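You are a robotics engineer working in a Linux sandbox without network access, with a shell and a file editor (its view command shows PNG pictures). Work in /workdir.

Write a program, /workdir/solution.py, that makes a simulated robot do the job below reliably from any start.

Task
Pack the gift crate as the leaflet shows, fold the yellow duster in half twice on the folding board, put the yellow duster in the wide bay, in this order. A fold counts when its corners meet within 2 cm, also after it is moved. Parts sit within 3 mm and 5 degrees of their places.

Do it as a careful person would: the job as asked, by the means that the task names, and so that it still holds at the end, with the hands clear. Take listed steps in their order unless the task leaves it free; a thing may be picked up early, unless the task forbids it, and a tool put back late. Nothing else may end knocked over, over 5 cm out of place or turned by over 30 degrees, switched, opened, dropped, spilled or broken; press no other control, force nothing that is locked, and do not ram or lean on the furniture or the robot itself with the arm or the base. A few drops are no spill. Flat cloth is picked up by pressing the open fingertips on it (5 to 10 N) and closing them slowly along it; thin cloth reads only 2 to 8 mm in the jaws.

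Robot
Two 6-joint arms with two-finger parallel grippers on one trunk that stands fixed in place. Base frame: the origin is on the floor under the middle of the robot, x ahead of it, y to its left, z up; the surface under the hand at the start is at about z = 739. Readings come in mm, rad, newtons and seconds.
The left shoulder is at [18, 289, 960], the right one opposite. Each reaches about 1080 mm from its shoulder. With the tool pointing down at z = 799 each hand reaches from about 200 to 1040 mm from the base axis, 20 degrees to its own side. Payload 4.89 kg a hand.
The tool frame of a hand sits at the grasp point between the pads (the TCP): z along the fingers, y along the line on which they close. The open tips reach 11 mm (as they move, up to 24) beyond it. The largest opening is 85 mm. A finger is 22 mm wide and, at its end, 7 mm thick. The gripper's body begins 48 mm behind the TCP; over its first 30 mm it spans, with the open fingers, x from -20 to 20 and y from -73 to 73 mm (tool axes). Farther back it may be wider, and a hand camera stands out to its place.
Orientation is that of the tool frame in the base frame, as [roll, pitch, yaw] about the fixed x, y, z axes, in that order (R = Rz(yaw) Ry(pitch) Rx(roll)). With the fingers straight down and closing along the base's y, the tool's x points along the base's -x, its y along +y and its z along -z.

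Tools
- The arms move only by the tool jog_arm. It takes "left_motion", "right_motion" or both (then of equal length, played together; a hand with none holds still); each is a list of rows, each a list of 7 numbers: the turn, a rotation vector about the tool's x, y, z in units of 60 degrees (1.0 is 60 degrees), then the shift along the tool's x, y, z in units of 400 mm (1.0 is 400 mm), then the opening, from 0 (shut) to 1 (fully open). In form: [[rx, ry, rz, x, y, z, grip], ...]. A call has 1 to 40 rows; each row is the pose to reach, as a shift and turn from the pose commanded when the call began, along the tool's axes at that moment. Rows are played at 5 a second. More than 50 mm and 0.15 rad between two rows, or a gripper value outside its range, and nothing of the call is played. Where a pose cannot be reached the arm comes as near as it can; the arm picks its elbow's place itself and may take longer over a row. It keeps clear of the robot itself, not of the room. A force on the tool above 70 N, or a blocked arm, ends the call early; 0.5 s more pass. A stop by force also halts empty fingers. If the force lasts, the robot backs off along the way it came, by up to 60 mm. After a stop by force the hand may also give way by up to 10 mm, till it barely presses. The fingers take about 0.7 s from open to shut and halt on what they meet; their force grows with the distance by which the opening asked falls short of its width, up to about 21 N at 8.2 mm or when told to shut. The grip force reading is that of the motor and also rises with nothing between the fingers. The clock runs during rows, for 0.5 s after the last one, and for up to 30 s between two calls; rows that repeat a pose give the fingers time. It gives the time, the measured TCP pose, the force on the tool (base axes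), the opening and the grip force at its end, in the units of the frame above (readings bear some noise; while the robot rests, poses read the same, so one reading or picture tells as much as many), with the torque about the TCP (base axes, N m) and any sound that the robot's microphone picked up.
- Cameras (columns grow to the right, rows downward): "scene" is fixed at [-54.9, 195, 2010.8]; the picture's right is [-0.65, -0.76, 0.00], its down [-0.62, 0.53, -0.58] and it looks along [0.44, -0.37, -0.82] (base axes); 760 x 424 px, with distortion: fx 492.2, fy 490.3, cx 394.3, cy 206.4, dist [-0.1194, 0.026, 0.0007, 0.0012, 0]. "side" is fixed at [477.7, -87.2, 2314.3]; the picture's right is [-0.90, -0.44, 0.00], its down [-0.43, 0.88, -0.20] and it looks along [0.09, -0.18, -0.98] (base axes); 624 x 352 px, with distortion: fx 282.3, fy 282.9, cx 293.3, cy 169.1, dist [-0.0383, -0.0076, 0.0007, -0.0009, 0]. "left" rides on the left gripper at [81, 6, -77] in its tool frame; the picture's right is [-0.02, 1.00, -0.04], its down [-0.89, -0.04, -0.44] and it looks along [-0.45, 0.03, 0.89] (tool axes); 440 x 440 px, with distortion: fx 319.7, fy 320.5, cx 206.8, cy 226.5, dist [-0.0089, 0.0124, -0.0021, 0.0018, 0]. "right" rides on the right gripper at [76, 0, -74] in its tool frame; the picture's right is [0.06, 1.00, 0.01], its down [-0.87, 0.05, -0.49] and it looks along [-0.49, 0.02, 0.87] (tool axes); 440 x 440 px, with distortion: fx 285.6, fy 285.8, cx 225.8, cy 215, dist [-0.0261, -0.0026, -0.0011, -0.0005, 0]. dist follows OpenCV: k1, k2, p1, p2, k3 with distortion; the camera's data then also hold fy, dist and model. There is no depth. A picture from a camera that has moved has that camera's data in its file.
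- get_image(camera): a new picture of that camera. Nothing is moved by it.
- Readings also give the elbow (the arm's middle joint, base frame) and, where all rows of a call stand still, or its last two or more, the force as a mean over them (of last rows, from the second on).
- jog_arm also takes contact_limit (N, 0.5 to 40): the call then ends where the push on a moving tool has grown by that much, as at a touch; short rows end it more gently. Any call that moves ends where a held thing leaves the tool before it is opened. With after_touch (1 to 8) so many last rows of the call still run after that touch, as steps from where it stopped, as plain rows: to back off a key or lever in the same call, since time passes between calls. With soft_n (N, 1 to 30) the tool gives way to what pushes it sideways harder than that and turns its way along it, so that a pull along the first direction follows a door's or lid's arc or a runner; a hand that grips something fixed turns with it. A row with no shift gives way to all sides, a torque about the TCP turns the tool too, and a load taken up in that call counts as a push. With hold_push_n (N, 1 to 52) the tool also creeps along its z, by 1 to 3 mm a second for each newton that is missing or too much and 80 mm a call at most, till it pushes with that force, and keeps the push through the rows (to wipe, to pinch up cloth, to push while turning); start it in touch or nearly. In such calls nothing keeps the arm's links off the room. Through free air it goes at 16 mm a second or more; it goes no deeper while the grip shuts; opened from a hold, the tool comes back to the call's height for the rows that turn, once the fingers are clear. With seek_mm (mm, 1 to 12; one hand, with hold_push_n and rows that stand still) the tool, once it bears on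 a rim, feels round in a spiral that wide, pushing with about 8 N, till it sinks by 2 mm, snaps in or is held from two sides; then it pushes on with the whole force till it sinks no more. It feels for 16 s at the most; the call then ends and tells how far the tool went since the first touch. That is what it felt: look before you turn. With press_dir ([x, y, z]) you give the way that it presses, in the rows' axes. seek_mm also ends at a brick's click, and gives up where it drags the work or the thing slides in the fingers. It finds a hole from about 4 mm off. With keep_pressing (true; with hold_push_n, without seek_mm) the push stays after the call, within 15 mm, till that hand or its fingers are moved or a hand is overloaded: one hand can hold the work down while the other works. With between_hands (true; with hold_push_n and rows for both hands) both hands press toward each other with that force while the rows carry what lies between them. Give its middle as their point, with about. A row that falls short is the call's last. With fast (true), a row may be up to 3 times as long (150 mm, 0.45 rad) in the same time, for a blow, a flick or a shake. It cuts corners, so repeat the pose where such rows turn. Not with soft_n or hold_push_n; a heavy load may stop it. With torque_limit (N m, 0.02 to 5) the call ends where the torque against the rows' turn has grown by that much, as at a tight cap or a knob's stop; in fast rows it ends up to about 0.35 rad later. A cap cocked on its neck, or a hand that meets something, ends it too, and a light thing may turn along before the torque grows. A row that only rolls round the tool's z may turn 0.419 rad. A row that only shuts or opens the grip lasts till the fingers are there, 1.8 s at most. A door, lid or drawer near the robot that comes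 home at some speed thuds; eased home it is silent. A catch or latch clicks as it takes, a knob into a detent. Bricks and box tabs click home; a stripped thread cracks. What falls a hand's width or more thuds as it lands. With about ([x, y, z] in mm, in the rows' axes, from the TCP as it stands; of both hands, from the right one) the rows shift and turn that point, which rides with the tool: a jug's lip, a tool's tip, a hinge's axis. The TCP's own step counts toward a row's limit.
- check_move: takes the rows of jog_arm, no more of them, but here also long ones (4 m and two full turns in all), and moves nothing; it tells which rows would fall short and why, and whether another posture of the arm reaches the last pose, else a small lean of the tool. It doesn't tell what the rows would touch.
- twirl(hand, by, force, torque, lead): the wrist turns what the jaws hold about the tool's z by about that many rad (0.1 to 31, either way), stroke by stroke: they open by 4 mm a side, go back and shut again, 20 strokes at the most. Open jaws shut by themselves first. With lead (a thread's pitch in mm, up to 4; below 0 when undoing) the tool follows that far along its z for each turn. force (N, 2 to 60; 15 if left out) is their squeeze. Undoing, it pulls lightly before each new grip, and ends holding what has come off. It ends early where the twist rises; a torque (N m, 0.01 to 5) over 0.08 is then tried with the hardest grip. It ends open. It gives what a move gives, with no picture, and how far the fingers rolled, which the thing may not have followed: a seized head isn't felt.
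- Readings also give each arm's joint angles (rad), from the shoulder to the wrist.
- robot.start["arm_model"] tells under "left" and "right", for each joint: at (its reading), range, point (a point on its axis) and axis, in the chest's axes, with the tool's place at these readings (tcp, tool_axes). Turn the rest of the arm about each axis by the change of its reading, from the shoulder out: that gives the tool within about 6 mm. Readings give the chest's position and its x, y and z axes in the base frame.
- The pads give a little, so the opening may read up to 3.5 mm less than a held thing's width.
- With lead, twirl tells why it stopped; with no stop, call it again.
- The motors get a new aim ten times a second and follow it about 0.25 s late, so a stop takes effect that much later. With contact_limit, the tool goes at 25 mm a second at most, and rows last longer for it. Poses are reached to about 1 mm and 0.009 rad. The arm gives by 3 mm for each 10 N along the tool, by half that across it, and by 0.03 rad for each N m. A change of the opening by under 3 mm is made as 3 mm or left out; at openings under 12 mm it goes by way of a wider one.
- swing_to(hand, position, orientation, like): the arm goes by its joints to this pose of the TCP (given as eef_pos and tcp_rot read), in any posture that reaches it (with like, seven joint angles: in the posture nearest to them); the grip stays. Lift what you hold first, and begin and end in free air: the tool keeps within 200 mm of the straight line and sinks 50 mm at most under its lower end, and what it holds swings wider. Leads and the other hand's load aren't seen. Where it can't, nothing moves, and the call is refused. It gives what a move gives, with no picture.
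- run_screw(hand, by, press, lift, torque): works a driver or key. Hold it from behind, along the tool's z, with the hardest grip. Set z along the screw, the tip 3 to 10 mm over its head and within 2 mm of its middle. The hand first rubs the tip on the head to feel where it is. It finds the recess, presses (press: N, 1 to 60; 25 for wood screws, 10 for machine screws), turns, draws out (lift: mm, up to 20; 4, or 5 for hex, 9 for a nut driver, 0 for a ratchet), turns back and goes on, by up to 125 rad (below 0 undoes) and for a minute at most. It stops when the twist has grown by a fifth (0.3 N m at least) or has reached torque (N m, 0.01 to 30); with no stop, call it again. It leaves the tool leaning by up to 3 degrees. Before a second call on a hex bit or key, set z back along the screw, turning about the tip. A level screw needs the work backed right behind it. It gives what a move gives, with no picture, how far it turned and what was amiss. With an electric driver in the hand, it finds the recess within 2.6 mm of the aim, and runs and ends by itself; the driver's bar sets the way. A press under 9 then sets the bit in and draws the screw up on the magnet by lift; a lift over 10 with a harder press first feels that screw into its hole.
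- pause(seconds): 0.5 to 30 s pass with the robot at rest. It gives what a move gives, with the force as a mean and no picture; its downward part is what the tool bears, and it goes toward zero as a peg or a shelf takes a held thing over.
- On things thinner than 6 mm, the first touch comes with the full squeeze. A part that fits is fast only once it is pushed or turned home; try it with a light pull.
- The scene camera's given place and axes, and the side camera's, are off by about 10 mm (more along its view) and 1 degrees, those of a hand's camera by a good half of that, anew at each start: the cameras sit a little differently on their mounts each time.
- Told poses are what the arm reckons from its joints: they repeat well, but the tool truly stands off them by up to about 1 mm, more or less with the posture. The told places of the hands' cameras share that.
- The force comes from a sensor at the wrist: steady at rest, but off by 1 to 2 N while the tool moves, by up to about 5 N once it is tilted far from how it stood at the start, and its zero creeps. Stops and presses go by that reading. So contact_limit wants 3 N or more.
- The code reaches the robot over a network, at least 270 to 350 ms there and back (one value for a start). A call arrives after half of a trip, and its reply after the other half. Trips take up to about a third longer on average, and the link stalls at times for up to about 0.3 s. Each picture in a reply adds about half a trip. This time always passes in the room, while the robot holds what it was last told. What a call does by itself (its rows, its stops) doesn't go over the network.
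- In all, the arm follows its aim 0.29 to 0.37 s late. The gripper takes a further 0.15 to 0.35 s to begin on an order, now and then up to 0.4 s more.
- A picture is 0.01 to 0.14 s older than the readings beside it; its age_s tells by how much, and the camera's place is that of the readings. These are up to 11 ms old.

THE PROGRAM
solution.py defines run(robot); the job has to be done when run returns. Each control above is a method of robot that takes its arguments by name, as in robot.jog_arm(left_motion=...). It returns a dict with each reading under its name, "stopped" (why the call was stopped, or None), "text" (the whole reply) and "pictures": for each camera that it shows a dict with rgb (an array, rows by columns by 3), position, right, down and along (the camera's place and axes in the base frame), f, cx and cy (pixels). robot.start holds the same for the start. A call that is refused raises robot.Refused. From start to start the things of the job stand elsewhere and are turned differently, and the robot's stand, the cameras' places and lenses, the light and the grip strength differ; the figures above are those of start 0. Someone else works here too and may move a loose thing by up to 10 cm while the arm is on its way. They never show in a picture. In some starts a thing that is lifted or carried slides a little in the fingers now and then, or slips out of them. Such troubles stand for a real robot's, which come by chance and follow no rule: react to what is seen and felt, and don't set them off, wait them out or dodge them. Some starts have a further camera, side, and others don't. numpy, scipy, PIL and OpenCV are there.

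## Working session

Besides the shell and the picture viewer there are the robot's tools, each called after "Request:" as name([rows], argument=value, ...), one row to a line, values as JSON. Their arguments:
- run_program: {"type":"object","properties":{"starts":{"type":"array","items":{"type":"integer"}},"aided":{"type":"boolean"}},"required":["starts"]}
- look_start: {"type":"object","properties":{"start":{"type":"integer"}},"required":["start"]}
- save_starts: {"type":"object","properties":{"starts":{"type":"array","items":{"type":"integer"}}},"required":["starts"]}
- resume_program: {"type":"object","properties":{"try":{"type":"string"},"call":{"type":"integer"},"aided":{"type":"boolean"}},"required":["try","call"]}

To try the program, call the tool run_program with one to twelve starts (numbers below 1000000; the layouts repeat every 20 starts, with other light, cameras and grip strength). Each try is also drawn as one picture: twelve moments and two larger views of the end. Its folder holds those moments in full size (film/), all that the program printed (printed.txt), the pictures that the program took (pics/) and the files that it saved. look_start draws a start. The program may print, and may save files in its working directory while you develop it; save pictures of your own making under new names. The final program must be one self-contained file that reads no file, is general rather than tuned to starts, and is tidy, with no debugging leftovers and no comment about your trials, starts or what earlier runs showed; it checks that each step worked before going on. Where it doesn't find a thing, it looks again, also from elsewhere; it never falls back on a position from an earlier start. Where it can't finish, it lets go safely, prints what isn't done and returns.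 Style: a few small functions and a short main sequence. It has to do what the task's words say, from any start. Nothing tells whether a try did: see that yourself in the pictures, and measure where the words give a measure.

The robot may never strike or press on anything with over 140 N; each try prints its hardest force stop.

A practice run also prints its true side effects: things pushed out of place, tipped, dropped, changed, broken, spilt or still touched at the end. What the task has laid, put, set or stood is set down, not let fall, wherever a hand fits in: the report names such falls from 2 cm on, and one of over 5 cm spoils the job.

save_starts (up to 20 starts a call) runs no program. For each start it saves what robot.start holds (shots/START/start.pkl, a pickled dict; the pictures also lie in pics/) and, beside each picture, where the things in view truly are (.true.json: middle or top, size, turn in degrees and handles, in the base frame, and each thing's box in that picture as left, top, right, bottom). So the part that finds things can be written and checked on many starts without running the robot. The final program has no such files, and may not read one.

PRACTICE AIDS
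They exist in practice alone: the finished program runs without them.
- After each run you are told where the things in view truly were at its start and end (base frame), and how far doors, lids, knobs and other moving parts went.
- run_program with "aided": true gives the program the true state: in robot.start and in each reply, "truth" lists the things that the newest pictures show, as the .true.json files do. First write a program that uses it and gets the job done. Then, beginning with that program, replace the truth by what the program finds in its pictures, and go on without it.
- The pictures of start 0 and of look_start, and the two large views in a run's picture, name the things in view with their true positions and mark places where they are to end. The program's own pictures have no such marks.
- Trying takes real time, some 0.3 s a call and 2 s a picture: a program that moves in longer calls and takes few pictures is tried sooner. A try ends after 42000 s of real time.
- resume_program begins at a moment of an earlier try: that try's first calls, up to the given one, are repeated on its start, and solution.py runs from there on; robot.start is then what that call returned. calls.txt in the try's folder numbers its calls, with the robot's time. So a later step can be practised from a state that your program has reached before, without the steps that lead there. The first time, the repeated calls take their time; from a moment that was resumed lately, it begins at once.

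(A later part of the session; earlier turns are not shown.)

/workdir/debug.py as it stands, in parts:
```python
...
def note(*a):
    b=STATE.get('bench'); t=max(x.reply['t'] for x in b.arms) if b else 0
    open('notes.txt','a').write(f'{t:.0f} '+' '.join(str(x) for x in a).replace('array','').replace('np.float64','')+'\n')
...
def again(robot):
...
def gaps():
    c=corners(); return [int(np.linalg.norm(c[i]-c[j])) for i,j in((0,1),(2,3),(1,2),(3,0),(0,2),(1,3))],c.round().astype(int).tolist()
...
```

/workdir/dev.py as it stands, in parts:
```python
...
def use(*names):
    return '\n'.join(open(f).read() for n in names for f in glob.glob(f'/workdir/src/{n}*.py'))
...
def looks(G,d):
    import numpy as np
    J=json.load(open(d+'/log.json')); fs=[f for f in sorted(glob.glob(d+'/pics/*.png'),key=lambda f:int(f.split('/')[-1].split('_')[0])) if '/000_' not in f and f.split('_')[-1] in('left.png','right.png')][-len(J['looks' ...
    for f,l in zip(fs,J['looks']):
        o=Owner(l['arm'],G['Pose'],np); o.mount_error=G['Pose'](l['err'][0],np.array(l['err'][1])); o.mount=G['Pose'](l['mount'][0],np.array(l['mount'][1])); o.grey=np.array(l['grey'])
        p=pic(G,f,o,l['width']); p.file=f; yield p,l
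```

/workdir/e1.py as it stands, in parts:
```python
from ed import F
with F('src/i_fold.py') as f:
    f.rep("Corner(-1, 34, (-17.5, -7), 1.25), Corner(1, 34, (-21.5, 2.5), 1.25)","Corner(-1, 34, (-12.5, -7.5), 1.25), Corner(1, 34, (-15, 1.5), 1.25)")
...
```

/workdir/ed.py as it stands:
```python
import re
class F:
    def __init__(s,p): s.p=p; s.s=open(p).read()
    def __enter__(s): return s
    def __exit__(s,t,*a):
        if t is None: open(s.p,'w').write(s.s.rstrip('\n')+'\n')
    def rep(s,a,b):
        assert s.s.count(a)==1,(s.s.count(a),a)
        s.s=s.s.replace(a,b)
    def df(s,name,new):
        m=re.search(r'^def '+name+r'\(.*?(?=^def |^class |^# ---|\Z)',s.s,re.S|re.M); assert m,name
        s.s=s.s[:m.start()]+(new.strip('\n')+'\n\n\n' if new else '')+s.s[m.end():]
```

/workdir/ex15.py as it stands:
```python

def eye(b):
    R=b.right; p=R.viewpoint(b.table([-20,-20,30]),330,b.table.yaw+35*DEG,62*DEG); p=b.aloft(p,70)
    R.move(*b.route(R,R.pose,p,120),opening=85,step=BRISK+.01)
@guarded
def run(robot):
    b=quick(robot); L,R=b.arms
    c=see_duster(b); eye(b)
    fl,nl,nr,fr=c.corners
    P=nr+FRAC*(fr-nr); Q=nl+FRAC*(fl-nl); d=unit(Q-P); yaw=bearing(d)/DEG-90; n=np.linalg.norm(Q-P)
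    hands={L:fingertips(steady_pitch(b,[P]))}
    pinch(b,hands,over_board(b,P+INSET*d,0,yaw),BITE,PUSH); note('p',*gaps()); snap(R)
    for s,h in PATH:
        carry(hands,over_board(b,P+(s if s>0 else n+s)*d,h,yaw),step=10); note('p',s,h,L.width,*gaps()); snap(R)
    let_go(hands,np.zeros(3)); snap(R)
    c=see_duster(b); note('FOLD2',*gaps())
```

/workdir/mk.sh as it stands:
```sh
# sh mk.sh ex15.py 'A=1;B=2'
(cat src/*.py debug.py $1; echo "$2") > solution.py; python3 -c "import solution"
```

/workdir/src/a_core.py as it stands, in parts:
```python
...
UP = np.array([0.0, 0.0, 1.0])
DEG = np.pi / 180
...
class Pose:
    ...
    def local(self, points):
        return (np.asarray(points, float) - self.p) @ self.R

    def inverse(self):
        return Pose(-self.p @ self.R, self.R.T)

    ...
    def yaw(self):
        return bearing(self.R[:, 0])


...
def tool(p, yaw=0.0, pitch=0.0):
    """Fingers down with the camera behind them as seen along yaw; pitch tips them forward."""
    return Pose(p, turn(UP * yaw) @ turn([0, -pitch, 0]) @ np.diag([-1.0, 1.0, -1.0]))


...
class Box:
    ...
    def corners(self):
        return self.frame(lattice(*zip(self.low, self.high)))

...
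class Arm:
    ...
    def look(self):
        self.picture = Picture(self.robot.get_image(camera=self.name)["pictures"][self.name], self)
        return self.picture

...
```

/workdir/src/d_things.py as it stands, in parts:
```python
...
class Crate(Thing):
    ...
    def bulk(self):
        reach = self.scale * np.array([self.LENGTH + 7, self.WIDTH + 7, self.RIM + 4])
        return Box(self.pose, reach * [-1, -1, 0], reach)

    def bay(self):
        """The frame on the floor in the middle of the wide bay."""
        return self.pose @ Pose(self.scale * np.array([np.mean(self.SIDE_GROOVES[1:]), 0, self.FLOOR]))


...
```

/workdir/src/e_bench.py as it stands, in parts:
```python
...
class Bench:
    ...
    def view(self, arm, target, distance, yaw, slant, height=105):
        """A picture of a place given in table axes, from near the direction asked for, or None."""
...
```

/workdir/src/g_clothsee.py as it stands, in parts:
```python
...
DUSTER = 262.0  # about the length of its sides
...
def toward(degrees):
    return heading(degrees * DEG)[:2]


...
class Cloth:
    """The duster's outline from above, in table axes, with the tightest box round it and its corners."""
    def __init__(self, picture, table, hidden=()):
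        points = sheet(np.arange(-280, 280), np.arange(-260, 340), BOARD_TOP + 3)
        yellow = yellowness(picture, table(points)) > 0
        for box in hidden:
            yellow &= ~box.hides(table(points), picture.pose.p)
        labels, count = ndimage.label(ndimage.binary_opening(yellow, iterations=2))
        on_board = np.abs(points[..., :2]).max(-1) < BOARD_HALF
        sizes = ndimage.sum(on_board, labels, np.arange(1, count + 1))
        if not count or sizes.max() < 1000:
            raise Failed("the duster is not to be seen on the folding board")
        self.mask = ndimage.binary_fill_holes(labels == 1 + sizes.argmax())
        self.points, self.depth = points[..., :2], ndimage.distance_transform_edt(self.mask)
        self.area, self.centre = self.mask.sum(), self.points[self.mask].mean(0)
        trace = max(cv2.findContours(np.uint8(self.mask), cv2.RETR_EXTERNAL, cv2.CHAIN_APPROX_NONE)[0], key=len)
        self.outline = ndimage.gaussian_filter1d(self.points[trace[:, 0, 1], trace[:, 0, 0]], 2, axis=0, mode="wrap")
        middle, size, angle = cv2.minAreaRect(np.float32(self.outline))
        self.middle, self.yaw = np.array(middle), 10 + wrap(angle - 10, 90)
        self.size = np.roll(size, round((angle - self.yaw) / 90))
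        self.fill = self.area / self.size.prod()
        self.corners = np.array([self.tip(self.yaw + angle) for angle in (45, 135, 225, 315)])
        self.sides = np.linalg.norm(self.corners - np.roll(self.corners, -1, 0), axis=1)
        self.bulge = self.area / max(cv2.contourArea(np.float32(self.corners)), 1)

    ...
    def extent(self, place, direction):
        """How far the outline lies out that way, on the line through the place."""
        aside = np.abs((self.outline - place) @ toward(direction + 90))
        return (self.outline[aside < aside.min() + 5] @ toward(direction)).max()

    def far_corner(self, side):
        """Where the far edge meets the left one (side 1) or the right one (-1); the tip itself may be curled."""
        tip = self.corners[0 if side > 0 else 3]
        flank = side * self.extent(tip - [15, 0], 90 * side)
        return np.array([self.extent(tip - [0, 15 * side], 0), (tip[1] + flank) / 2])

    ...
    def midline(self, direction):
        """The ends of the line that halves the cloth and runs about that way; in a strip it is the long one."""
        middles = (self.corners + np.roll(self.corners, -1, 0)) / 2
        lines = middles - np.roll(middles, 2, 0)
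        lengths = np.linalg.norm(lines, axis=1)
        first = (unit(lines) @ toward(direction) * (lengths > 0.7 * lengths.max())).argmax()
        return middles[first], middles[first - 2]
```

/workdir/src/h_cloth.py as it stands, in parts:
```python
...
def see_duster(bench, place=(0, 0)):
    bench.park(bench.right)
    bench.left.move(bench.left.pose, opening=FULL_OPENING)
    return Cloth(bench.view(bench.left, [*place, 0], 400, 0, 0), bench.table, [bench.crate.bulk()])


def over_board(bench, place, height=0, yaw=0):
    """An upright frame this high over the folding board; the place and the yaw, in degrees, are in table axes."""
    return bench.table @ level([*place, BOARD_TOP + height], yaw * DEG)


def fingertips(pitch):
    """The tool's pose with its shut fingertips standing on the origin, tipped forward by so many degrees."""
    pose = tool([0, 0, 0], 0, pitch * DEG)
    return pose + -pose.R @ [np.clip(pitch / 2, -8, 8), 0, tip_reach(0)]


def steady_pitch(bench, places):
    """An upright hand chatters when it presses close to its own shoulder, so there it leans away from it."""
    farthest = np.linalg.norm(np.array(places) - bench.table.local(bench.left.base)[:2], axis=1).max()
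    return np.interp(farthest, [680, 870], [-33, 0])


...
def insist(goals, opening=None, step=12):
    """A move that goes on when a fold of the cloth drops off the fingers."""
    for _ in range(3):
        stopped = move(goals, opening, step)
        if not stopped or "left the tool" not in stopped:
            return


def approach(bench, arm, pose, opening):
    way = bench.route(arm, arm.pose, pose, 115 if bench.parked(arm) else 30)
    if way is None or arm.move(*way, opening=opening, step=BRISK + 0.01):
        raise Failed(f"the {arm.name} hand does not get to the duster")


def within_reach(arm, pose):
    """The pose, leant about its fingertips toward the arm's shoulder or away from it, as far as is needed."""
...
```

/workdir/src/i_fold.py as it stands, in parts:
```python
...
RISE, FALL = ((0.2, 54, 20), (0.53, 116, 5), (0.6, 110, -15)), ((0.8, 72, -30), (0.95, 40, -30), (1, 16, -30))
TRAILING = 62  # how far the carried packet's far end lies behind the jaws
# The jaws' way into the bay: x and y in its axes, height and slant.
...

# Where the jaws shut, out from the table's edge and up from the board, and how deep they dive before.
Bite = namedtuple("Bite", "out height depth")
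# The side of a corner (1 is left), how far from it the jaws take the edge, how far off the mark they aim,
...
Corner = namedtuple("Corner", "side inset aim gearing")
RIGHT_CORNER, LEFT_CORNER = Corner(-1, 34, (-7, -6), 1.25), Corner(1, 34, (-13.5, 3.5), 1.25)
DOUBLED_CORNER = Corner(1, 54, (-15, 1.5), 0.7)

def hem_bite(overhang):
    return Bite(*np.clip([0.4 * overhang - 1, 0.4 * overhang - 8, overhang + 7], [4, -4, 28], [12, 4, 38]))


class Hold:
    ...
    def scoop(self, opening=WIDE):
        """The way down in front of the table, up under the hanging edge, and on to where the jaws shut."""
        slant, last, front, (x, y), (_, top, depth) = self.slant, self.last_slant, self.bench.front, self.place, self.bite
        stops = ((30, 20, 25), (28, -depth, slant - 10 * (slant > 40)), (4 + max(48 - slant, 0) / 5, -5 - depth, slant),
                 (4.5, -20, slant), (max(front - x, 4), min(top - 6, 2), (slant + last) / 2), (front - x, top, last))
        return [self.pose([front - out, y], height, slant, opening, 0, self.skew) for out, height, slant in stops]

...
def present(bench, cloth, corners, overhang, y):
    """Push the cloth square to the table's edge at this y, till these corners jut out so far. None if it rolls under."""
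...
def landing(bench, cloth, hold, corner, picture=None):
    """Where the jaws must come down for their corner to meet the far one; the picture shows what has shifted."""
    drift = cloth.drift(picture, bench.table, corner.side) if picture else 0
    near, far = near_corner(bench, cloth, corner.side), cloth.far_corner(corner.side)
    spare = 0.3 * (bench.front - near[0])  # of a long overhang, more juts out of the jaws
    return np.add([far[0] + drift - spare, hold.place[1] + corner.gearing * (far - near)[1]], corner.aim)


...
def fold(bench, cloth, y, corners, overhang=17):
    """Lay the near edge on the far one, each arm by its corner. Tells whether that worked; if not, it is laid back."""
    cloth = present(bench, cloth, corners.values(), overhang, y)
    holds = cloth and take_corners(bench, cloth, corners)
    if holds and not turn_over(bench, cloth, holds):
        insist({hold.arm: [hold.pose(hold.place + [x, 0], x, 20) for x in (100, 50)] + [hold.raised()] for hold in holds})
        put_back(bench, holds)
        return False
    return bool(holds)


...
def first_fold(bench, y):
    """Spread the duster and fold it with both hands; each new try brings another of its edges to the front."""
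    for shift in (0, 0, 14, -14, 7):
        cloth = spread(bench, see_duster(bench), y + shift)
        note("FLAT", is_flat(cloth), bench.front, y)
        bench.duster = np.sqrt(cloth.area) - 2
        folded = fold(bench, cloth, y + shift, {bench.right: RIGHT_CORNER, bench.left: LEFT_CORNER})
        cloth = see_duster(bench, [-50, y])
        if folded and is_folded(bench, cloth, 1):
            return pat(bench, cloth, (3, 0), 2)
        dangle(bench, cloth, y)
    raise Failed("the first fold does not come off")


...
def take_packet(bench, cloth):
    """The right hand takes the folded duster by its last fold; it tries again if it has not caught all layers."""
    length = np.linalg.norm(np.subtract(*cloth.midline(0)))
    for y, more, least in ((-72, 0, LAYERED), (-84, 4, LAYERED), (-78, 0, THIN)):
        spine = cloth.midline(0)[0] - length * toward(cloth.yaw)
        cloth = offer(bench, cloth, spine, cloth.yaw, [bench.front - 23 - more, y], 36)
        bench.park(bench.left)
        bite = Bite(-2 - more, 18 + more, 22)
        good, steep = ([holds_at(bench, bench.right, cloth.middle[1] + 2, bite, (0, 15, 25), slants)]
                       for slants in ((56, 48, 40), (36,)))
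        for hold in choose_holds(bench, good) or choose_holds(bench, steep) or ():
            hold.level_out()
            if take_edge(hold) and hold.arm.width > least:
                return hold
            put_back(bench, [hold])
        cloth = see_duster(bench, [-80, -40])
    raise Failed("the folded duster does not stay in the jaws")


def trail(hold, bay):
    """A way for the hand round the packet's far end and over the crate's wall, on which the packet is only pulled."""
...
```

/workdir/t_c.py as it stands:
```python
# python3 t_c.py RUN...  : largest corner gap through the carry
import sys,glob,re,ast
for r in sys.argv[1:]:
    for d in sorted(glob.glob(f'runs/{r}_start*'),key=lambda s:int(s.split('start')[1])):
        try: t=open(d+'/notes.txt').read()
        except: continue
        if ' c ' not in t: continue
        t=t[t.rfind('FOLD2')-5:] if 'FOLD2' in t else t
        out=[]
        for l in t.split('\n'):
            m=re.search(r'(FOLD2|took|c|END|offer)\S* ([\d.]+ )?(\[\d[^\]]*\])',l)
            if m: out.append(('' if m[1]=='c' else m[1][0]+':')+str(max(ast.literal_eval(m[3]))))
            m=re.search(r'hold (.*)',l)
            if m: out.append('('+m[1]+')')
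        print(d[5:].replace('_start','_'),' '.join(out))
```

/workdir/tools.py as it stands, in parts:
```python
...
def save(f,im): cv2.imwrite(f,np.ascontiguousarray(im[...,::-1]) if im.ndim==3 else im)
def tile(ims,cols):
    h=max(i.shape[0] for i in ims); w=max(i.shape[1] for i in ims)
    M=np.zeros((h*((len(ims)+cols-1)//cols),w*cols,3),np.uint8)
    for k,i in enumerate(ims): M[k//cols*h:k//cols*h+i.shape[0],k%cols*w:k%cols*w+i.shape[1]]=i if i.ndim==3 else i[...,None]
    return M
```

```bash
cd /workdir && python3 - <<'E'
from ed import F
with F('src/g_clothsee.py') as f:
    f.rep('''    def far_corner(self, side):''','''    def length(self):
        """The median length of its threads along the yaw."""
        lanes = np.unique(self.points[self.mask] @ toward(self.yaw + 90) // 4, return_counts=True)[1]
        return np.median(lanes) / 4

    def far_corner(self, side):''')
    f.rep("        self.fill = self.area / self.size.prod()\n","")
with F('src/i_fold.py') as f:
    f.rep("        bench.duster = np.sqrt(cloth.area) - 2\n","")
    f.rep("""    cloth = present(bench, cloth, corners.values(), overhang, y)
""","""    bench.duster = np.clip(cloth.length() - 6, DUSTER - 20, DUSTER + 20)
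    cloth = present(bench, cloth, corners.values(), overhang, y)
""")
    f.rep("spare = 0.3 * (bench.front - near[0])","spare = 0.4 * (bench.front + cloth.extent(hold.place, 180))")
    f.rep("(-7, -6)","(-5, -5.5)"); f.rep("(-13.5, 3.5)","(-11, 4)"); f.rep("(-15, 1.5)","(-13, 1)")
E
grep -n "fill" src/*.py | head; cat ex35.py; for r in 083_start189 079_start141 079_start168 077_start141; do t=$(grep FOLD2 runs/$r/notes.txt | cut -d' ' -f1); echo $r $t; grep -n -E "\b$t\.|\b$((t-1))\." runs/$r/calls.txt | cut -c1-100; done; head -3 runs/083_start189/calls.txt | cut -c1-200
```

```text
src/a_core.py:194:        cv2.fillConvexPoly(self.clear, hull, 0)
src/d_things.py:55:        """The ways in which it fills much the same space."""
src/g_clothsee.py:42:        self.mask = ndimage.binary_fill_holes(labels == 1 + sizes.argmax())

@guarded
def run(robot):
    b=again(robot); b.front=-204.5; STATE['eye']=b.arms
    b.left.rest=b.left.pose; b.right.opening=0
    y=b.table.local(b.right.pose([-9,0,24]))[1]
    h=Hold(b,b.right,y,Bite(-2,18,22),25,0,40); h.level_out(); b.right.look(); note(y,b.right.width,(h.scoop(0)[-1].p-b.right.pose.p))
    globals()['take_packet']=lambda *a:h
    put_away(b,None); note('END',*gaps())
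083_start189 1302
658:658 1302.0 s jog_arm
659:659 1302.4 s get_image
079_start141 991
500:500 991.4 s jog_arm
501:501 991.7 s get_image
079_start168 1035
525:525 1035.0 s jog_arm
526:526 1035.4 s get_image
077_start141 3467
1630:1630 3467.1 s jog_arm
1631:1631 3467.5 s get_image
1 1.6 s jog_arm
2 2.0 s get_image
3 5.0 s jog_arm
```

```bash
cd /workdir && cat src/e_bench.py
```

```text
# ---------------------------------------------------------------- getting about

CRATE_AREA, RACK_AREA = [30, -285, 25], [104, -509, 35]  # where to look, in table axes
GOODS_AREA, LEAFLET_AREA = [-90, -530, 35], [300, -440, 95]


class Bench:
    """The two arms, and what is known about the table and the things on it."""

    def __init__(self, robot):
        self.robot = robot
        self.arms = self.left, self.right = Arm(robot, "left"), Arm(robot, "right")
        self.table = self.front = self.crate = self.duster = None
        self.parts, self.packed, self.rack = kit(), [], Rack()

    def other(self, arm):
        return self.right if arm is self.left else self.left

    def others(self, part):
        return [thing for thing in (self.crate, *self.parts) if thing is not part and thing.pose]

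    def ahead(self, arm, point):
        """The direction from the arm's shoulder to a point, in degrees from the table's x."""
        return (bearing(point - arm.base) - self.table.yaw) / DEG

    def furniture(self):
        """The shelf beside the table, the wall behind it and the room that the leaflet may take."""
        return [Box(self.table, [65, -1500, -700], [600, -688, 1200]),
                Box(self.table, [490, -1500, -700], [900, 1500, 1200]),
                Box(self.table @ Pose([215, -285, 0], turn([0, 0.62, 0])), [0, -260, 0], [200, 260, 345])]

    def room(self, arm, pose, leeway=15):
        """How far the arm stays from the furniture; the hand has some leeway."""
        spheres, hand = arm.spheres(pose), pose(hand_points(60))
        return min(min(box.distance(spheres).min() - 45, box.distance(hand).min() + leeway) for box in self.furniture())

    def arm_height(self, arm, pose):
        """How high the arm stays over the table, from the elbow to the wrist."""
        return arm.posture(pose)[0][:-1, 2].min() - 55 - self.table.p[2]

    def aloft(self, pose, height):
        """The pose, raised if need be till all of the hand is this high over the table."""
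        return pose + UP * max(0, self.table.p[2] + height - pose(hand_points(0))[:, 2].min())

    def route(self, arm, start, goal, height):
        """Stops on a way over the things on the table that keeps off the furniture, or None."""
        up, over = (within_reach(arm, self.aloft(pose, height)) for pose in (start, goal))
        front = self.table([-130, -330, height + 70])
        round_shoulder = [tool(arm.base + [200, 440, 100], 70 * DEG)] * int(min(start.p[0], goal.p[0]) < arm.base[0])
        for detour in ([], [Pose(front, up.R)], [Pose(front, over.R)], [Pose(front, up.R), Pose(front, over.R)]):
            stops = [start, up, *round_shoulder, *detour, over, goal]
            poses = [pose for a, b in zip(stops, stops[1:]) for pose in arm.line(a, b, arm.steps(a, b, BRISK))]
            least = min(20, self.room(arm, start) - 2)
            if all(arm.reaches(pose, slack=1) and self.room(arm, pose) > least for pose in poses):
                return poses
        return None

    def travel(self, arm, goal, opening=None, height=115, step=BRISK):
        """Go to a pose in free air; the other arm makes way. Returns why the arm stopped early, or None."""
        poses = self.route(arm, arm.pose, goal, height)
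        if poses is None:
            raise Failed(f"the {arm.name} arm has no free way")
        if self.crowded(arm, poses):
            self.park(self.other(arm))
        return arm.move(*poses, opening=opening, step=step + 0.01 * (step > SLOW))

    def crowded(self, arm, poses):
        other = self.other(arm)
        theirs = np.vstack([other.spheres(other.pose), other.pose.p])
        ours = np.vstack([np.vstack([arm.spheres(pose), pose.p]) for pose in poses])
        return np.linalg.norm(ours[:, None] - theirs, axis=-1).min() < 200 and not self.parked(other)

    def parked(self, arm):
        return np.linalg.norm(arm.pose.p - arm.rest.p) < 20

    def park(self, arm):
        if not self.parked(arm):
            arm.move(*(self.route(arm, arm.pose, arm.rest, 130) or [self.aloft(arm.pose, 130)]), step=BRISK + 0.01)

    def view(self, arm, target, distance, yaw, slant, height=105):
        """A picture of a place given in table axes, from near the direction asked for, or None."""
        for more in (0, 8, 16, 24):
            pose = arm.viewpoint(self.table(target), distance, self.table.yaw + yaw * DEG, (slant + more) * DEG)
            pose = self.aloft(pose, height)
            if arm.reaches(pose) and self.room(arm, pose) > 35 and self.route(arm, arm.pose, pose, height):
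                self.travel(arm, pose, None, height)
                return arm.look()
        return None

    def views(self, arm, target, directions):
        pictures = [self.view(arm, target, *direction) for direction in directions]
        return [picture for picture in pictures if picture]


def find_table(bench):
    """Place the table roughly by its folding board; look further round if it isn't under the left hand."""
    arm, rough_z = bench.left, 740
    pictures = [arm.picture]
    places = [[550, 300, rough_z], [550, 500, rough_z], [650, 150, rough_z], [450, 350, rough_z]]
    for place in places:
        table, clearness = spot_board(pictures, rough_z)
        poses = [arm.viewpoint(table.p if clearness > 0.3 else place, 420, 0, slant * DEG) for slant in (0, 10, 20, 30)]
        pose = next(filter(arm.reaches, poses), poses[-1])
        if bench.crowded(arm, [pose]):
            bench.right.move(bench.right.pose + [350 - bench.right.pose.p[0], 0, 0])
        arm.move(pose, step=BRISK)
        pictures.append(arm.look())
        table, clearness = spot_board(pictures[-1:], rough_z)
        if clearness > 0.55:
            bench.table = table
            return pictures
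    raise Failed("the folding board is not to be seen")


def circle_crate(bench, arm):
    """Pictures of the crate's part of the table from all round."""
    ahead = bench.ahead(arm, bench.table(CRATE_AREA))
    return bench.views(arm, CRATE_AREA, [(330, ahead - 100, 10), (300, ahead - 60, 38), (400, ahead - 20, 5),
                                         (330, ahead + 20, 40), (280, ahead + 60, 30), (330, ahead + 100, 10),
                                         (380, 0, 0)])
```

```bash
cd /workdir && cat > ex36.py <<'E'

@guarded
def run(robot):
    b=again(robot); b.front=FRONT; b.duster=261
    b.left.rest=tool(b.table([-790,b.table.local(b.left.base)[1]+400,300]),120*DEG)
    c=Cloth(b.left.look(),b.table,[b.crate.bulk()]); note('FOLD2',*gaps())
    h=take_packet(b,c); note('last',h.last_slant)
    b.view(b.left,[-150,-90,25],300,-100,55,70)
    arm=h.arm
    for pose in trail(h,b.table.inverse()@b.crate.bay()):
        insist({arm:[within_reach(arm,pose)]},step=10); b.left.look(); note('c',arm.width,*gaps())
E
sh mk.sh ex36.py 'FRONT=-205'
```

```text
(no output)
```

Request:
resume_program(try="083_start189", call=659, aided=true)

```text
start 189: the program ran to its end; ended at 1385 s after 53 calls; force stops 0; side effects: duster is still touched; picture: runs/084_start189/film.png
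truly, at the start (base frame, mm): long pale divider middle [815.0, 8.0, 759.0], turned -76.0 degrees; short dark divider middle [750.0, -8.0, 759.0], turned -76.0 degrees; long pale divider middle [848.0, 17.0, 759.0], turned -76.0 degrees; short dark divider middle [782.0, 0.0, 759.0], turned -76.0 degrees; name board middle [718.0, -20.0, 759.0], turned -74.0 degrees; feed bottle middle [556.0, 21.0, 779.0], turned -100.0 degrees; twine spool middle [654.0, 51.0, 766.0], turned -46.0 degrees; oil bottle middle [523.0, -22.0, 779.0], turned 119.0 degrees; seedling pot middle [662.0, -104.0, 766.0], turned 113.0 degrees; wax jar middle [618.0, -32.0, 765.0], turned 8.0 degrees; seedling pot middle [596.0, -119.0, 766.0], turned -68.0 degrees; yellow duster middle [552.0, 456.0, 755.0], its own corners [[612.0, 560.0, 754.0], [643.0, 504.0, 740.0], [478.0, 364.0, 740.0], [450.0, 503.0, 740.0]], 38% lying open; folding board top [560.0, 471.0, 740.0], turned -76.0 degrees; wide bay top [567.0, 201.0, 741.0], turned -73.0 degrees; gift crate middle [622.0, 218.0, 758.0], turned -73.0 degrees
truly, at the end (base frame, mm): long pale divider middle [709.0, 245.0, 760.0], turned -73.0 degrees; short dark divider middle [713.0, 218.0, 760.0], turned 17.0 degrees; long pale divider middle [654.0, 228.0, 760.0], turned -73.0 degrees; short dark divider middle [697.0, 270.0, 760.0], turned 17.0 degrees; name board middle [488.0, 177.0, 760.0], turned -72.0 degrees; feed bottle middle [719.0, 308.0, 784.0], turned -66.0 degrees; twine spool middle [736.0, 255.0, 772.0], turned -25.0 degrees; oil bottle middle [752.0, 202.0, 784.0], turned 138.0 degrees; seedling pot middle [664.0, 291.0, 772.0], turned -163.0 degrees; wax jar middle [681.0, 238.0, 771.0], turned -105.0 degrees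; seedling pot middle [698.0, 184.0, 772.0], turned -73.0 degrees; yellow duster middle [577.0, 212.0, 747.0], its own corners [[507.0, 250.0, 741.0], [507.0, 252.0, 742.0], [499.0, 252.0, 744.0], [490.0, 217.0, 741.0]], 24% lying open; folding board top [560.0, 471.0, 740.0], turned -76.0 degrees; wide bay top [569.0, 202.0, 741.0], turned -73.0 degrees; gift crate middle [624.0, 219.0, 758.0], turned -73.0 degrees; leaflet middle [982.0, 222.0, 859.0], turned -73.0 degrees
```

Request:
resume_program(try="079_start141", call=501, aided=true)

```text
start 141: the program ran to its end; ended at 1071 s after 53 calls; force stops 0; side effects: duster is still touched; picture: runs/085_start141/film.png
truly, at the start (base frame, mm): long pale divider middle [660.0, -335.0, 758.0], turned 84.0 degrees; short dark divider middle [696.0, -339.0, 758.0], turned -96.0 degrees; long pale divider middle [802.0, -350.0, 758.0], turned -96.0 degrees; short dark divider middle [732.0, -340.0, 758.0], turned -96.0 degrees; name board middle [765.0, -360.0, 758.0], turned 85.0 degrees; feed bottle middle [448.0, -367.0, 778.0], turned 140.0 degrees; twine spool middle [586.0, -232.0, 765.0], turned 16.0 degrees; oil bottle middle [496.0, -266.0, 778.0], turned -174.0 degrees; seedling pot middle [570.0, -386.0, 765.0], turned 165.0 degrees; wax jar middle [691.0, -457.0, 764.0], turned -82.0 degrees; seedling pot middle [563.0, -304.0, 765.0], turned -123.0 degrees; yellow duster middle [664.0, 200.0, 754.0], its own corners [[719.0, 267.0, 738.0], [750.0, 199.0, 753.0], [563.0, 125.0, 738.0], [652.0, 275.0, 750.0]], 32% lying open; folding board top [681.0, 175.0, 737.0], turned -96.0 degrees; wide bay top [586.0, -89.0, 738.0], turned -96.0 degrees; gift crate middle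 [646.0, -96.0, 757.0], turned -96.0 degrees
truly, at the end (base frame, mm): long pale divider middle [737.0, -106.0, 759.0], turned 84.0 degrees; short dark divider middle [729.0, -133.0, 759.0], turned -6.0 degrees; long pale divider middle [678.0, -98.0, 759.0], turned -96.0 degrees; short dark divider middle [736.0, -76.0, 759.0], turned -6.0 degrees; name board middle [498.0, -79.0, 759.0], turned 84.0 degrees; feed bottle middle [773.0, -50.0, 784.0], turned 170.0 degrees; twine spool middle [767.0, -109.0, 771.0], turned 15.0 degrees; oil bottle middle [760.0, -165.0, 784.0], turned -175.0 degrees; seedling pot middle [701.0, -160.0, 771.0], turned 174.0 degrees; wax jar middle [706.0, -103.0, 770.0], turned 22.0 degrees; seedling pot middle [712.0, -45.0, 771.0], turned -96.0 degrees; yellow duster middle [587.0, -86.0, 744.0], its own corners [[528.0, -27.0, 739.0], [529.0, -27.0, 742.0], [530.0, -21.0, 743.0], [534.0, -22.0, 743.0]], 22% lying open; folding board top [681.0, 175.0, 737.0], turned -96.0 degrees; wide bay top [586.0, -89.0, 738.0], turned -96.0 degrees; gift crate middle [646.0, -96.0, 757.0], turned -96.0 degrees; leaflet middle [980.0, -166.0, 859.0], turned -91.0 degrees
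```

```bash
cd /workdir; python3 t_c.py 084 085; grep last runs/08[45]*/notes.txt; cat > t_crop.py <<'E'
# python3 t_crop.py RUNDIR COLS SCALE i,j,.. : pictures cropped round the yellow
from dev import *
exec(use('a_','b_','c_'))
L=list(looks(globals(),'runs/'+sys.argv[1])); ims=[]; sc=float(sys.argv[3])
for i in sys.argv[4].split(','):
    p,l=L[int(i)]; r=p.rgb.astype(float); m=(r[...,0]>1.9*r[...,2]+10)&(r[...,1]>1.5*r[...,2]+10)
    lab,n=ndimage.label(m); m=lab==1+np.argmax(ndimage.sum(m,lab,range(1,n+1))); y,x=np.argwhere(m).mean(0).astype(int)
    y,x=np.clip(y,75,365),np.clip(x,100,340); im=cv2.resize(p.rgb[y-75:y+75,x-100:x+100],None,fx=sc,fy=sc,interpolation=cv2.INTER_CUBIC)
    cv2.putText(im,i,(2,22),0,.8,(0,255,255),2); ims.append(im)
save('v/a.png',tile(ims,int(sys.argv[2])))
E
python3 t_crop.py 084_start189 4 1.7 1,2,3,4,6,8,10,11,12,13,14,16
```

```text
084_189 F:10 (right -69 25 15 40 86) t:14 19 20 20 21 21 20 18 19 32 42 41 38 38
085_141 
runs/084_start189/notes.txt:1345 last 49
runs/085_start141/notes.txt:1034 last 72
```

View /workdir/v/a.png

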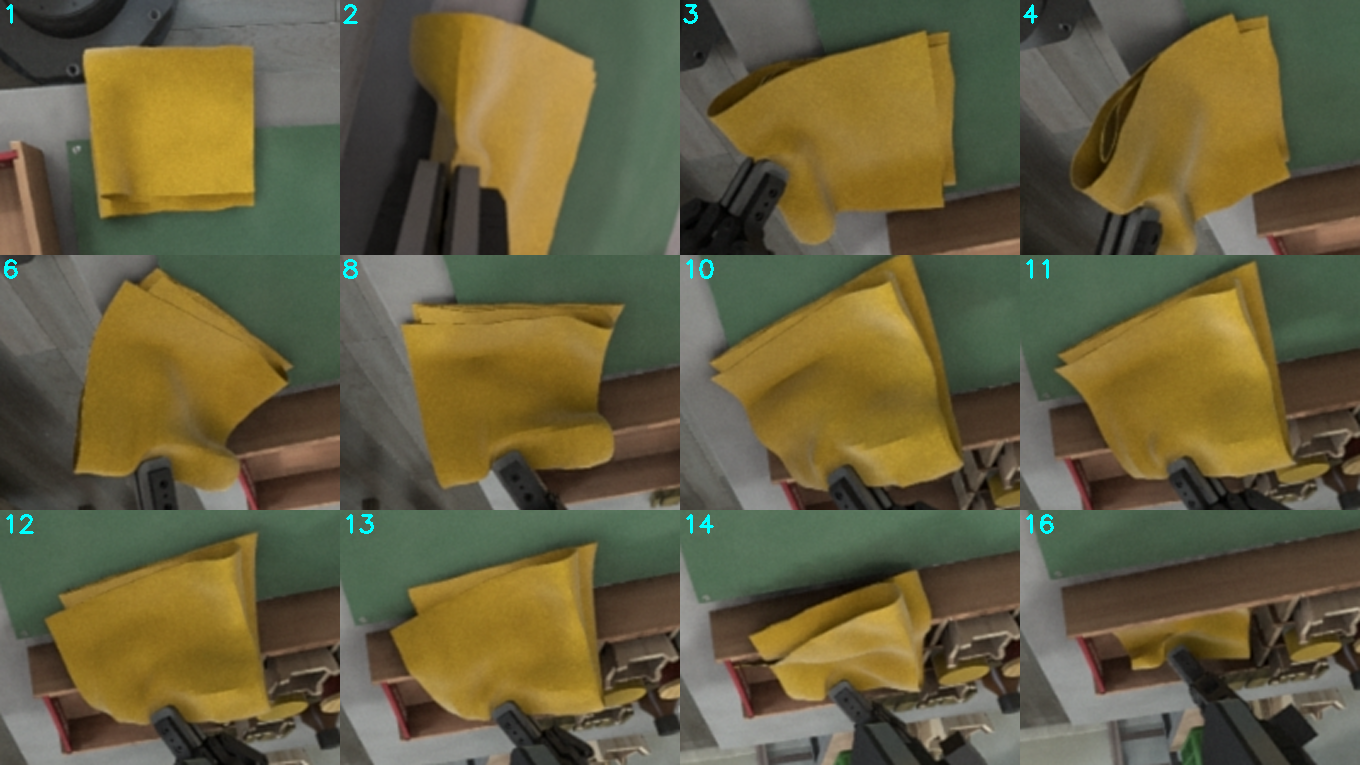

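```bash
cd /workdir; tail -18 runs/085_start141/notes.txt | cut -c1-60 | awk 'NR%3==1'; python3 - <<'E'
from ed import F
with F('src/i_fold.py') as f:
    f.rep('''# Where the jaws shut, out from the table's edge and up from the board, and how deep they dive before.
Bite = namedtuple("Bite", "out height depth")''','''# Where the jaws shut, out from the table's edge and up from the board, and how far out and down they dive before.
Bite = namedtuple("Bite", "out height berth depth")''')
    f.rep("[0.4 * overhang - 1, 0.4 * overhang - 8, overhang + 7], [4, -4, 28], [12, 4, 38]","[0.4 * overhang - 1, 0.4 * overhang - 8, 28, overhang + 7], [4, -4, 28, 28], [12, 4, 28, 38]")
    f.rep('''        slant, last, front, (x, y), (_, top, depth) = self.slant, self.last_slant, self.bench.front, self.place, self.bite
        stops = ((30, 20, 25), (28, -depth, slant - 10 * (slant > 40)), (4 + max(48 - slant, 0) / 5, -5 - depth, slant),
                 (4.5, -20, slant), (max(front - x, 4), min(top - 6, 2), (slant + last) / 2), (front - x, top, last))''','''        slant, last, front, (x, y) = self.slant, self.last_slant, self.bench.front, self.place
        _, top, berth, depth = self.bite
        stops = ((berth + 2, 20, 25), (berth, -depth, slant - 10 * (slant > 40)),
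                 (4 + max(48 - slant, 0) / 5, -5 - depth, slant), (4.5, -20, slant),
                 (max(front - x, 4), min(top - 6, 2), (slant + last) / 2), (front - x, top, last))''')
    f.rep("bench.front - 23 - more","bench.front - JUT - more")
    f.rep("Bite(-2 - more, 18 + more, 22)","Bite(-2 - more, 18 + more, JUT + 5, 22)")
    f.rep("TRAILING = 62 ","JUT = 30  # how far the packet is pushed out over the table's edge\nTRAILING = 62 ")
E
sh mk.sh ex36.py 'FRONT=-205'
```

```text
1004   load 1 [13. -2.]
1034 took 4.4 [5, 5, 5, 12, 8, 9] [[-98, -5, 6], [-100, -8, 
1045 c 4.1 [4, 6, 7, 12, 7, 10] [[-150, -4, 6], [-152, -7, 9
1052 c 3.1 [4, 5, 7, 12, 7, 10] [[-201, -52, 1], [-199, -55,
1060 c 3.1 [4, 5, 8, 13, 9, 11] [[-170, -142, 6], [-166, -14
1066 c 3.1 [6, 6, 6, 13, 10, 9] [[-144, -200, 7], [-142, -20
```

Request:
resume_program(try="083_start189", call=659, aided=true)

```text
start 189: the program ran to its end; ended at 1388 s after 53 calls; force stops 0; side effects: duster is still touched; picture: runs/086_start189/film.png
truly, at the start (base frame, mm): long pale divider middle [815.0, 8.0, 759.0], turned -76.0 degrees; short dark divider middle [750.0, -8.0, 759.0], turned -76.0 degrees; long pale divider middle [848.0, 17.0, 759.0], turned -76.0 degrees; short dark divider middle [782.0, 0.0, 759.0], turned -76.0 degrees; name board middle [718.0, -20.0, 759.0], turned -74.0 degrees; feed bottle middle [556.0, 21.0, 779.0], turned -100.0 degrees; twine spool middle [654.0, 51.0, 766.0], turned -46.0 degrees; oil bottle middle [523.0, -22.0, 779.0], turned 119.0 degrees; seedling pot middle [662.0, -104.0, 766.0], turned 113.0 degrees; wax jar middle [618.0, -32.0, 765.0], turned 8.0 degrees; seedling pot middle [596.0, -119.0, 766.0],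 turned -68.0 degrees; yellow duster middle [552.0, 456.0, 755.0], its own corners [[612.0, 560.0, 754.0], [643.0, 504.0, 740.0], [478.0, 364.0, 740.0], [450.0, 503.0, 740.0]], 38% lying open; folding board top [560.0, 471.0, 740.0], turned -76.0 degrees; wide bay top [567.0, 201.0, 741.0], turned -73.0 degrees; gift crate middle [622.0, 218.0, 758.0], turned -73.0 degrees
truly, at the end (base frame, mm): long pale divider middle [709.0, 245.0, 760.0], turned -73.0 degrees; short dark divider middle [713.0, 218.0, 760.0], turned 17.0 degrees; long pale divider middle [654.0, 228.0, 760.0], turned -73.0 degrees; short dark divider middle [697.0, 270.0, 760.0], turned 17.0 degrees; name board middle [488.0, 177.0, 760.0], turned -72.0 degrees; feed bottle middle [719.0, 308.0, 784.0], turned -66.0 degrees; twine spool middle [736.0, 255.0, 772.0], turned -25.0 degrees; oil bottle middle [752.0, 202.0, 784.0], turned 138.0 degrees; seedling pot middle [664.0, 291.0, 772.0], turned -163.0 degrees; wax jar middle [681.0, 238.0, 771.0], turned -105.0 degrees; seedling pot middle [698.0, 184.0, 772.0], turned -73.0 degrees; yellow duster middle [573.0, 217.0, 747.0], its own corners [[489.0, 258.0, 741.0], [492.0, 258.0, 753.0], [497.0, 230.0, 743.0], [496.0, 227.0, 744.0]], 25% lying open; folding board top [560.0, 471.0, 740.0], turned -76.0 degrees; wide bay top [569.0, 202.0, 741.0], turned -73.0 degrees; gift crate middle [624.0, 219.0, 758.0], turned -73.0 degrees; leaflet middle [982.0, 222.0, 859.0], turned -73.0 degrees
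```

```bash
cd /workdir; sed -i "s/t=t\[t.rfind('FOLD2')-5:\]/t=t[max(0,t.rfind('FOLD2')-5):]/" t_c.py; python3 t_c.py 085 086; grep -E 'last|took' runs/08[56]*/notes.txt; python3 t_crop.py 086_start189 4 1.5 1,2,3,4,8,12,13,14
```

```text
085_141 F:13 (right -71 25 0 56 12) t:12 12 12 13 13 12 12 13 13 15 21 13 8 8
086_189 F:10 (right -71 25 15 40 81) t:9 26 25 25 24 24 24 20 21 27 32 37 29 32
runs/085_start141/notes.txt:1034 took 4.4 [5, 5, 5, 12, 8, 9] [[-98, -5, 6], [-100, -8, 9], [-96, -12, 10], [-98, -17, 10]]
runs/085_start141/notes.txt:1034 last 72
runs/086_start189/notes.txt:1349 took 3.5 [7, 7, 2, 9, 8, 6] [[-105, -10, 5], [-107, -17, 6], [-107, -18, 8], [-113, -13, 8]]
runs/086_start189/notes.txt:1349 last 49
```

View /workdir/v/a.png

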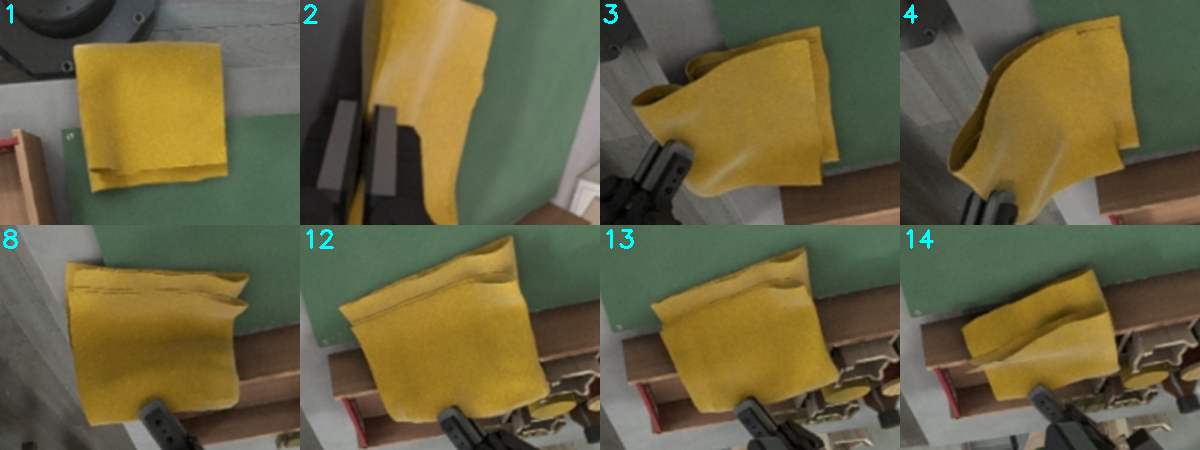

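```bash
cd /workdir; cat > ex36.py <<'E'

def iron(bench, cloth):
    arm=bench.left; spine=cloth.midline(180)[0]
    for dy in IRON:
        place=spine+5*toward(cloth.yaw)+dy*toward(cloth.yaw+90)
        pose=over_board(bench,place,1,cloth.yaw)@fingertips(steady_pitch(bench,[place]))
        approach(bench,arm,pose+30*UP,14); insist({arm:[pose,pose,pose,pose,pose]},step=7); note('iron',arm.force,*gaps()); insist({arm:[pose+30*UP]})
    return see_duster(bench,[-50,cloth.centre[1]])
def shut(hold, widths):
    for width in widths:
        hold.bench.left.look(); note('s',*gaps())
        insist({hold.arm: [hold.scoop(width)[-1]]}, width, step=5)
    hold.bench.left.look()
_te=take_edge
def take_edge(h):
    b=h.bench; b.view(b.left,[-190,-20,15],200,-97,68,30); return _te(h)
@guarded
def run(robot):
    b=again(robot); b.front=FRONT; b.duster=261
    b.left.rest=tool(b.table([-790,b.table.local(b.left.base)[1]+400,300]),120*DEG)
    c=Cloth(b.left.look(),b.table,[b.crate.bulk()]); note('FOLD2',*gaps())
    if IRON: c=iron(b,c)
    h=take_packet(b,c); note('last',h.last_slant)
    arm=h.arm
    for pose in trail(h,b.table.inverse()@b.crate.bay())[:4]:
        insist({arm:[within_reach(arm,pose)]},step=10); b.left.look(); note('c',arm.width,*gaps())
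E
sh mk.sh ex36.py 'FRONT=-205;IRON=(0,-30,30)'
```

```text
(no output)
```

Request:
resume_program(try="083_start189", call=659, aided=true)

```text
start 189: the program ran to its end; ended at 1508 s after 120 calls; force stops 0; side effects: none; picture: runs/087_start189/film.png
truly, at the start (base frame, mm): long pale divider middle [815.0, 8.0, 759.0], turned -76.0 degrees; short dark divider middle [750.0, -8.0, 759.0], turned -76.0 degrees; long pale divider middle [848.0, 17.0, 759.0], turned -76.0 degrees; short dark divider middle [782.0, 0.0, 759.0], turned -76.0 degrees; name board middle [718.0, -20.0, 759.0], turned -74.0 degrees; feed bottle middle [556.0, 21.0, 779.0], turned -100.0 degrees; twine spool middle [654.0, 51.0, 766.0], turned -46.0 degrees; oil bottle middle [523.0, -22.0, 779.0], turned 119.0 degrees; seedling pot middle [662.0, -104.0, 766.0], turned 113.0 degrees; wax jar middle [618.0, -32.0, 765.0], turned 8.0 degrees; seedling pot middle [596.0, -119.0, 766.0], turned -68.0 degrees; yellow duster middle [552.0, 456.0, 755.0], its own corners [[612.0, 560.0, 754.0], [643.0, 504.0, 740.0], [478.0, 364.0, 740.0], [450.0, 503.0, 740.0]], 38% lying open; folding board top [560.0, 471.0, 740.0], turned -76.0 degrees; wide bay top [567.0, 201.0, 741.0], turned -73.0 degrees; gift crate middle [622.0, 218.0, 758.0], turned -73.0 degrees
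truly, at the end (base frame, mm): long pale divider middle [709.0, 245.0, 760.0], turned -73.0 degrees; short dark divider middle [713.0, 218.0, 760.0], turned 17.0 degrees; long pale divider middle [654.0, 228.0, 760.0], turned -73.0 degrees; short dark divider middle [697.0, 270.0, 760.0], turned 17.0 degrees; name board middle [488.0, 177.0, 760.0], turned -72.0 degrees; feed bottle middle [719.0, 308.0, 784.0], turned -66.0 degrees; twine spool middle [736.0, 255.0, 772.0], turned -25.0 degrees; oil bottle middle [752.0, 202.0, 784.0], turned 138.0 degrees; seedling pot middle [664.0, 291.0, 772.0], turned -163.0 degrees; wax jar middle [681.0, 238.0, 771.0], turned -105.0 degrees; seedling pot middle [698.0, 184.0, 772.0], turned -73.0 degrees; yellow duster middle [412.0, 355.0, 736.0], its own corners [[459.0, 432.0, 740.0], [457.0, 426.0, 742.0], [456.0, 425.0, 743.0], [444.0, 429.0, 743.0]], 25% lying open; folding board top [560.0, 471.0, 740.0], turned -76.0 degrees; wide bay top [569.0, 202.0, 741.0], turned -73.0 degrees; gift crate middle [624.0, 219.0, 758.0], turned -73.0 degrees
```

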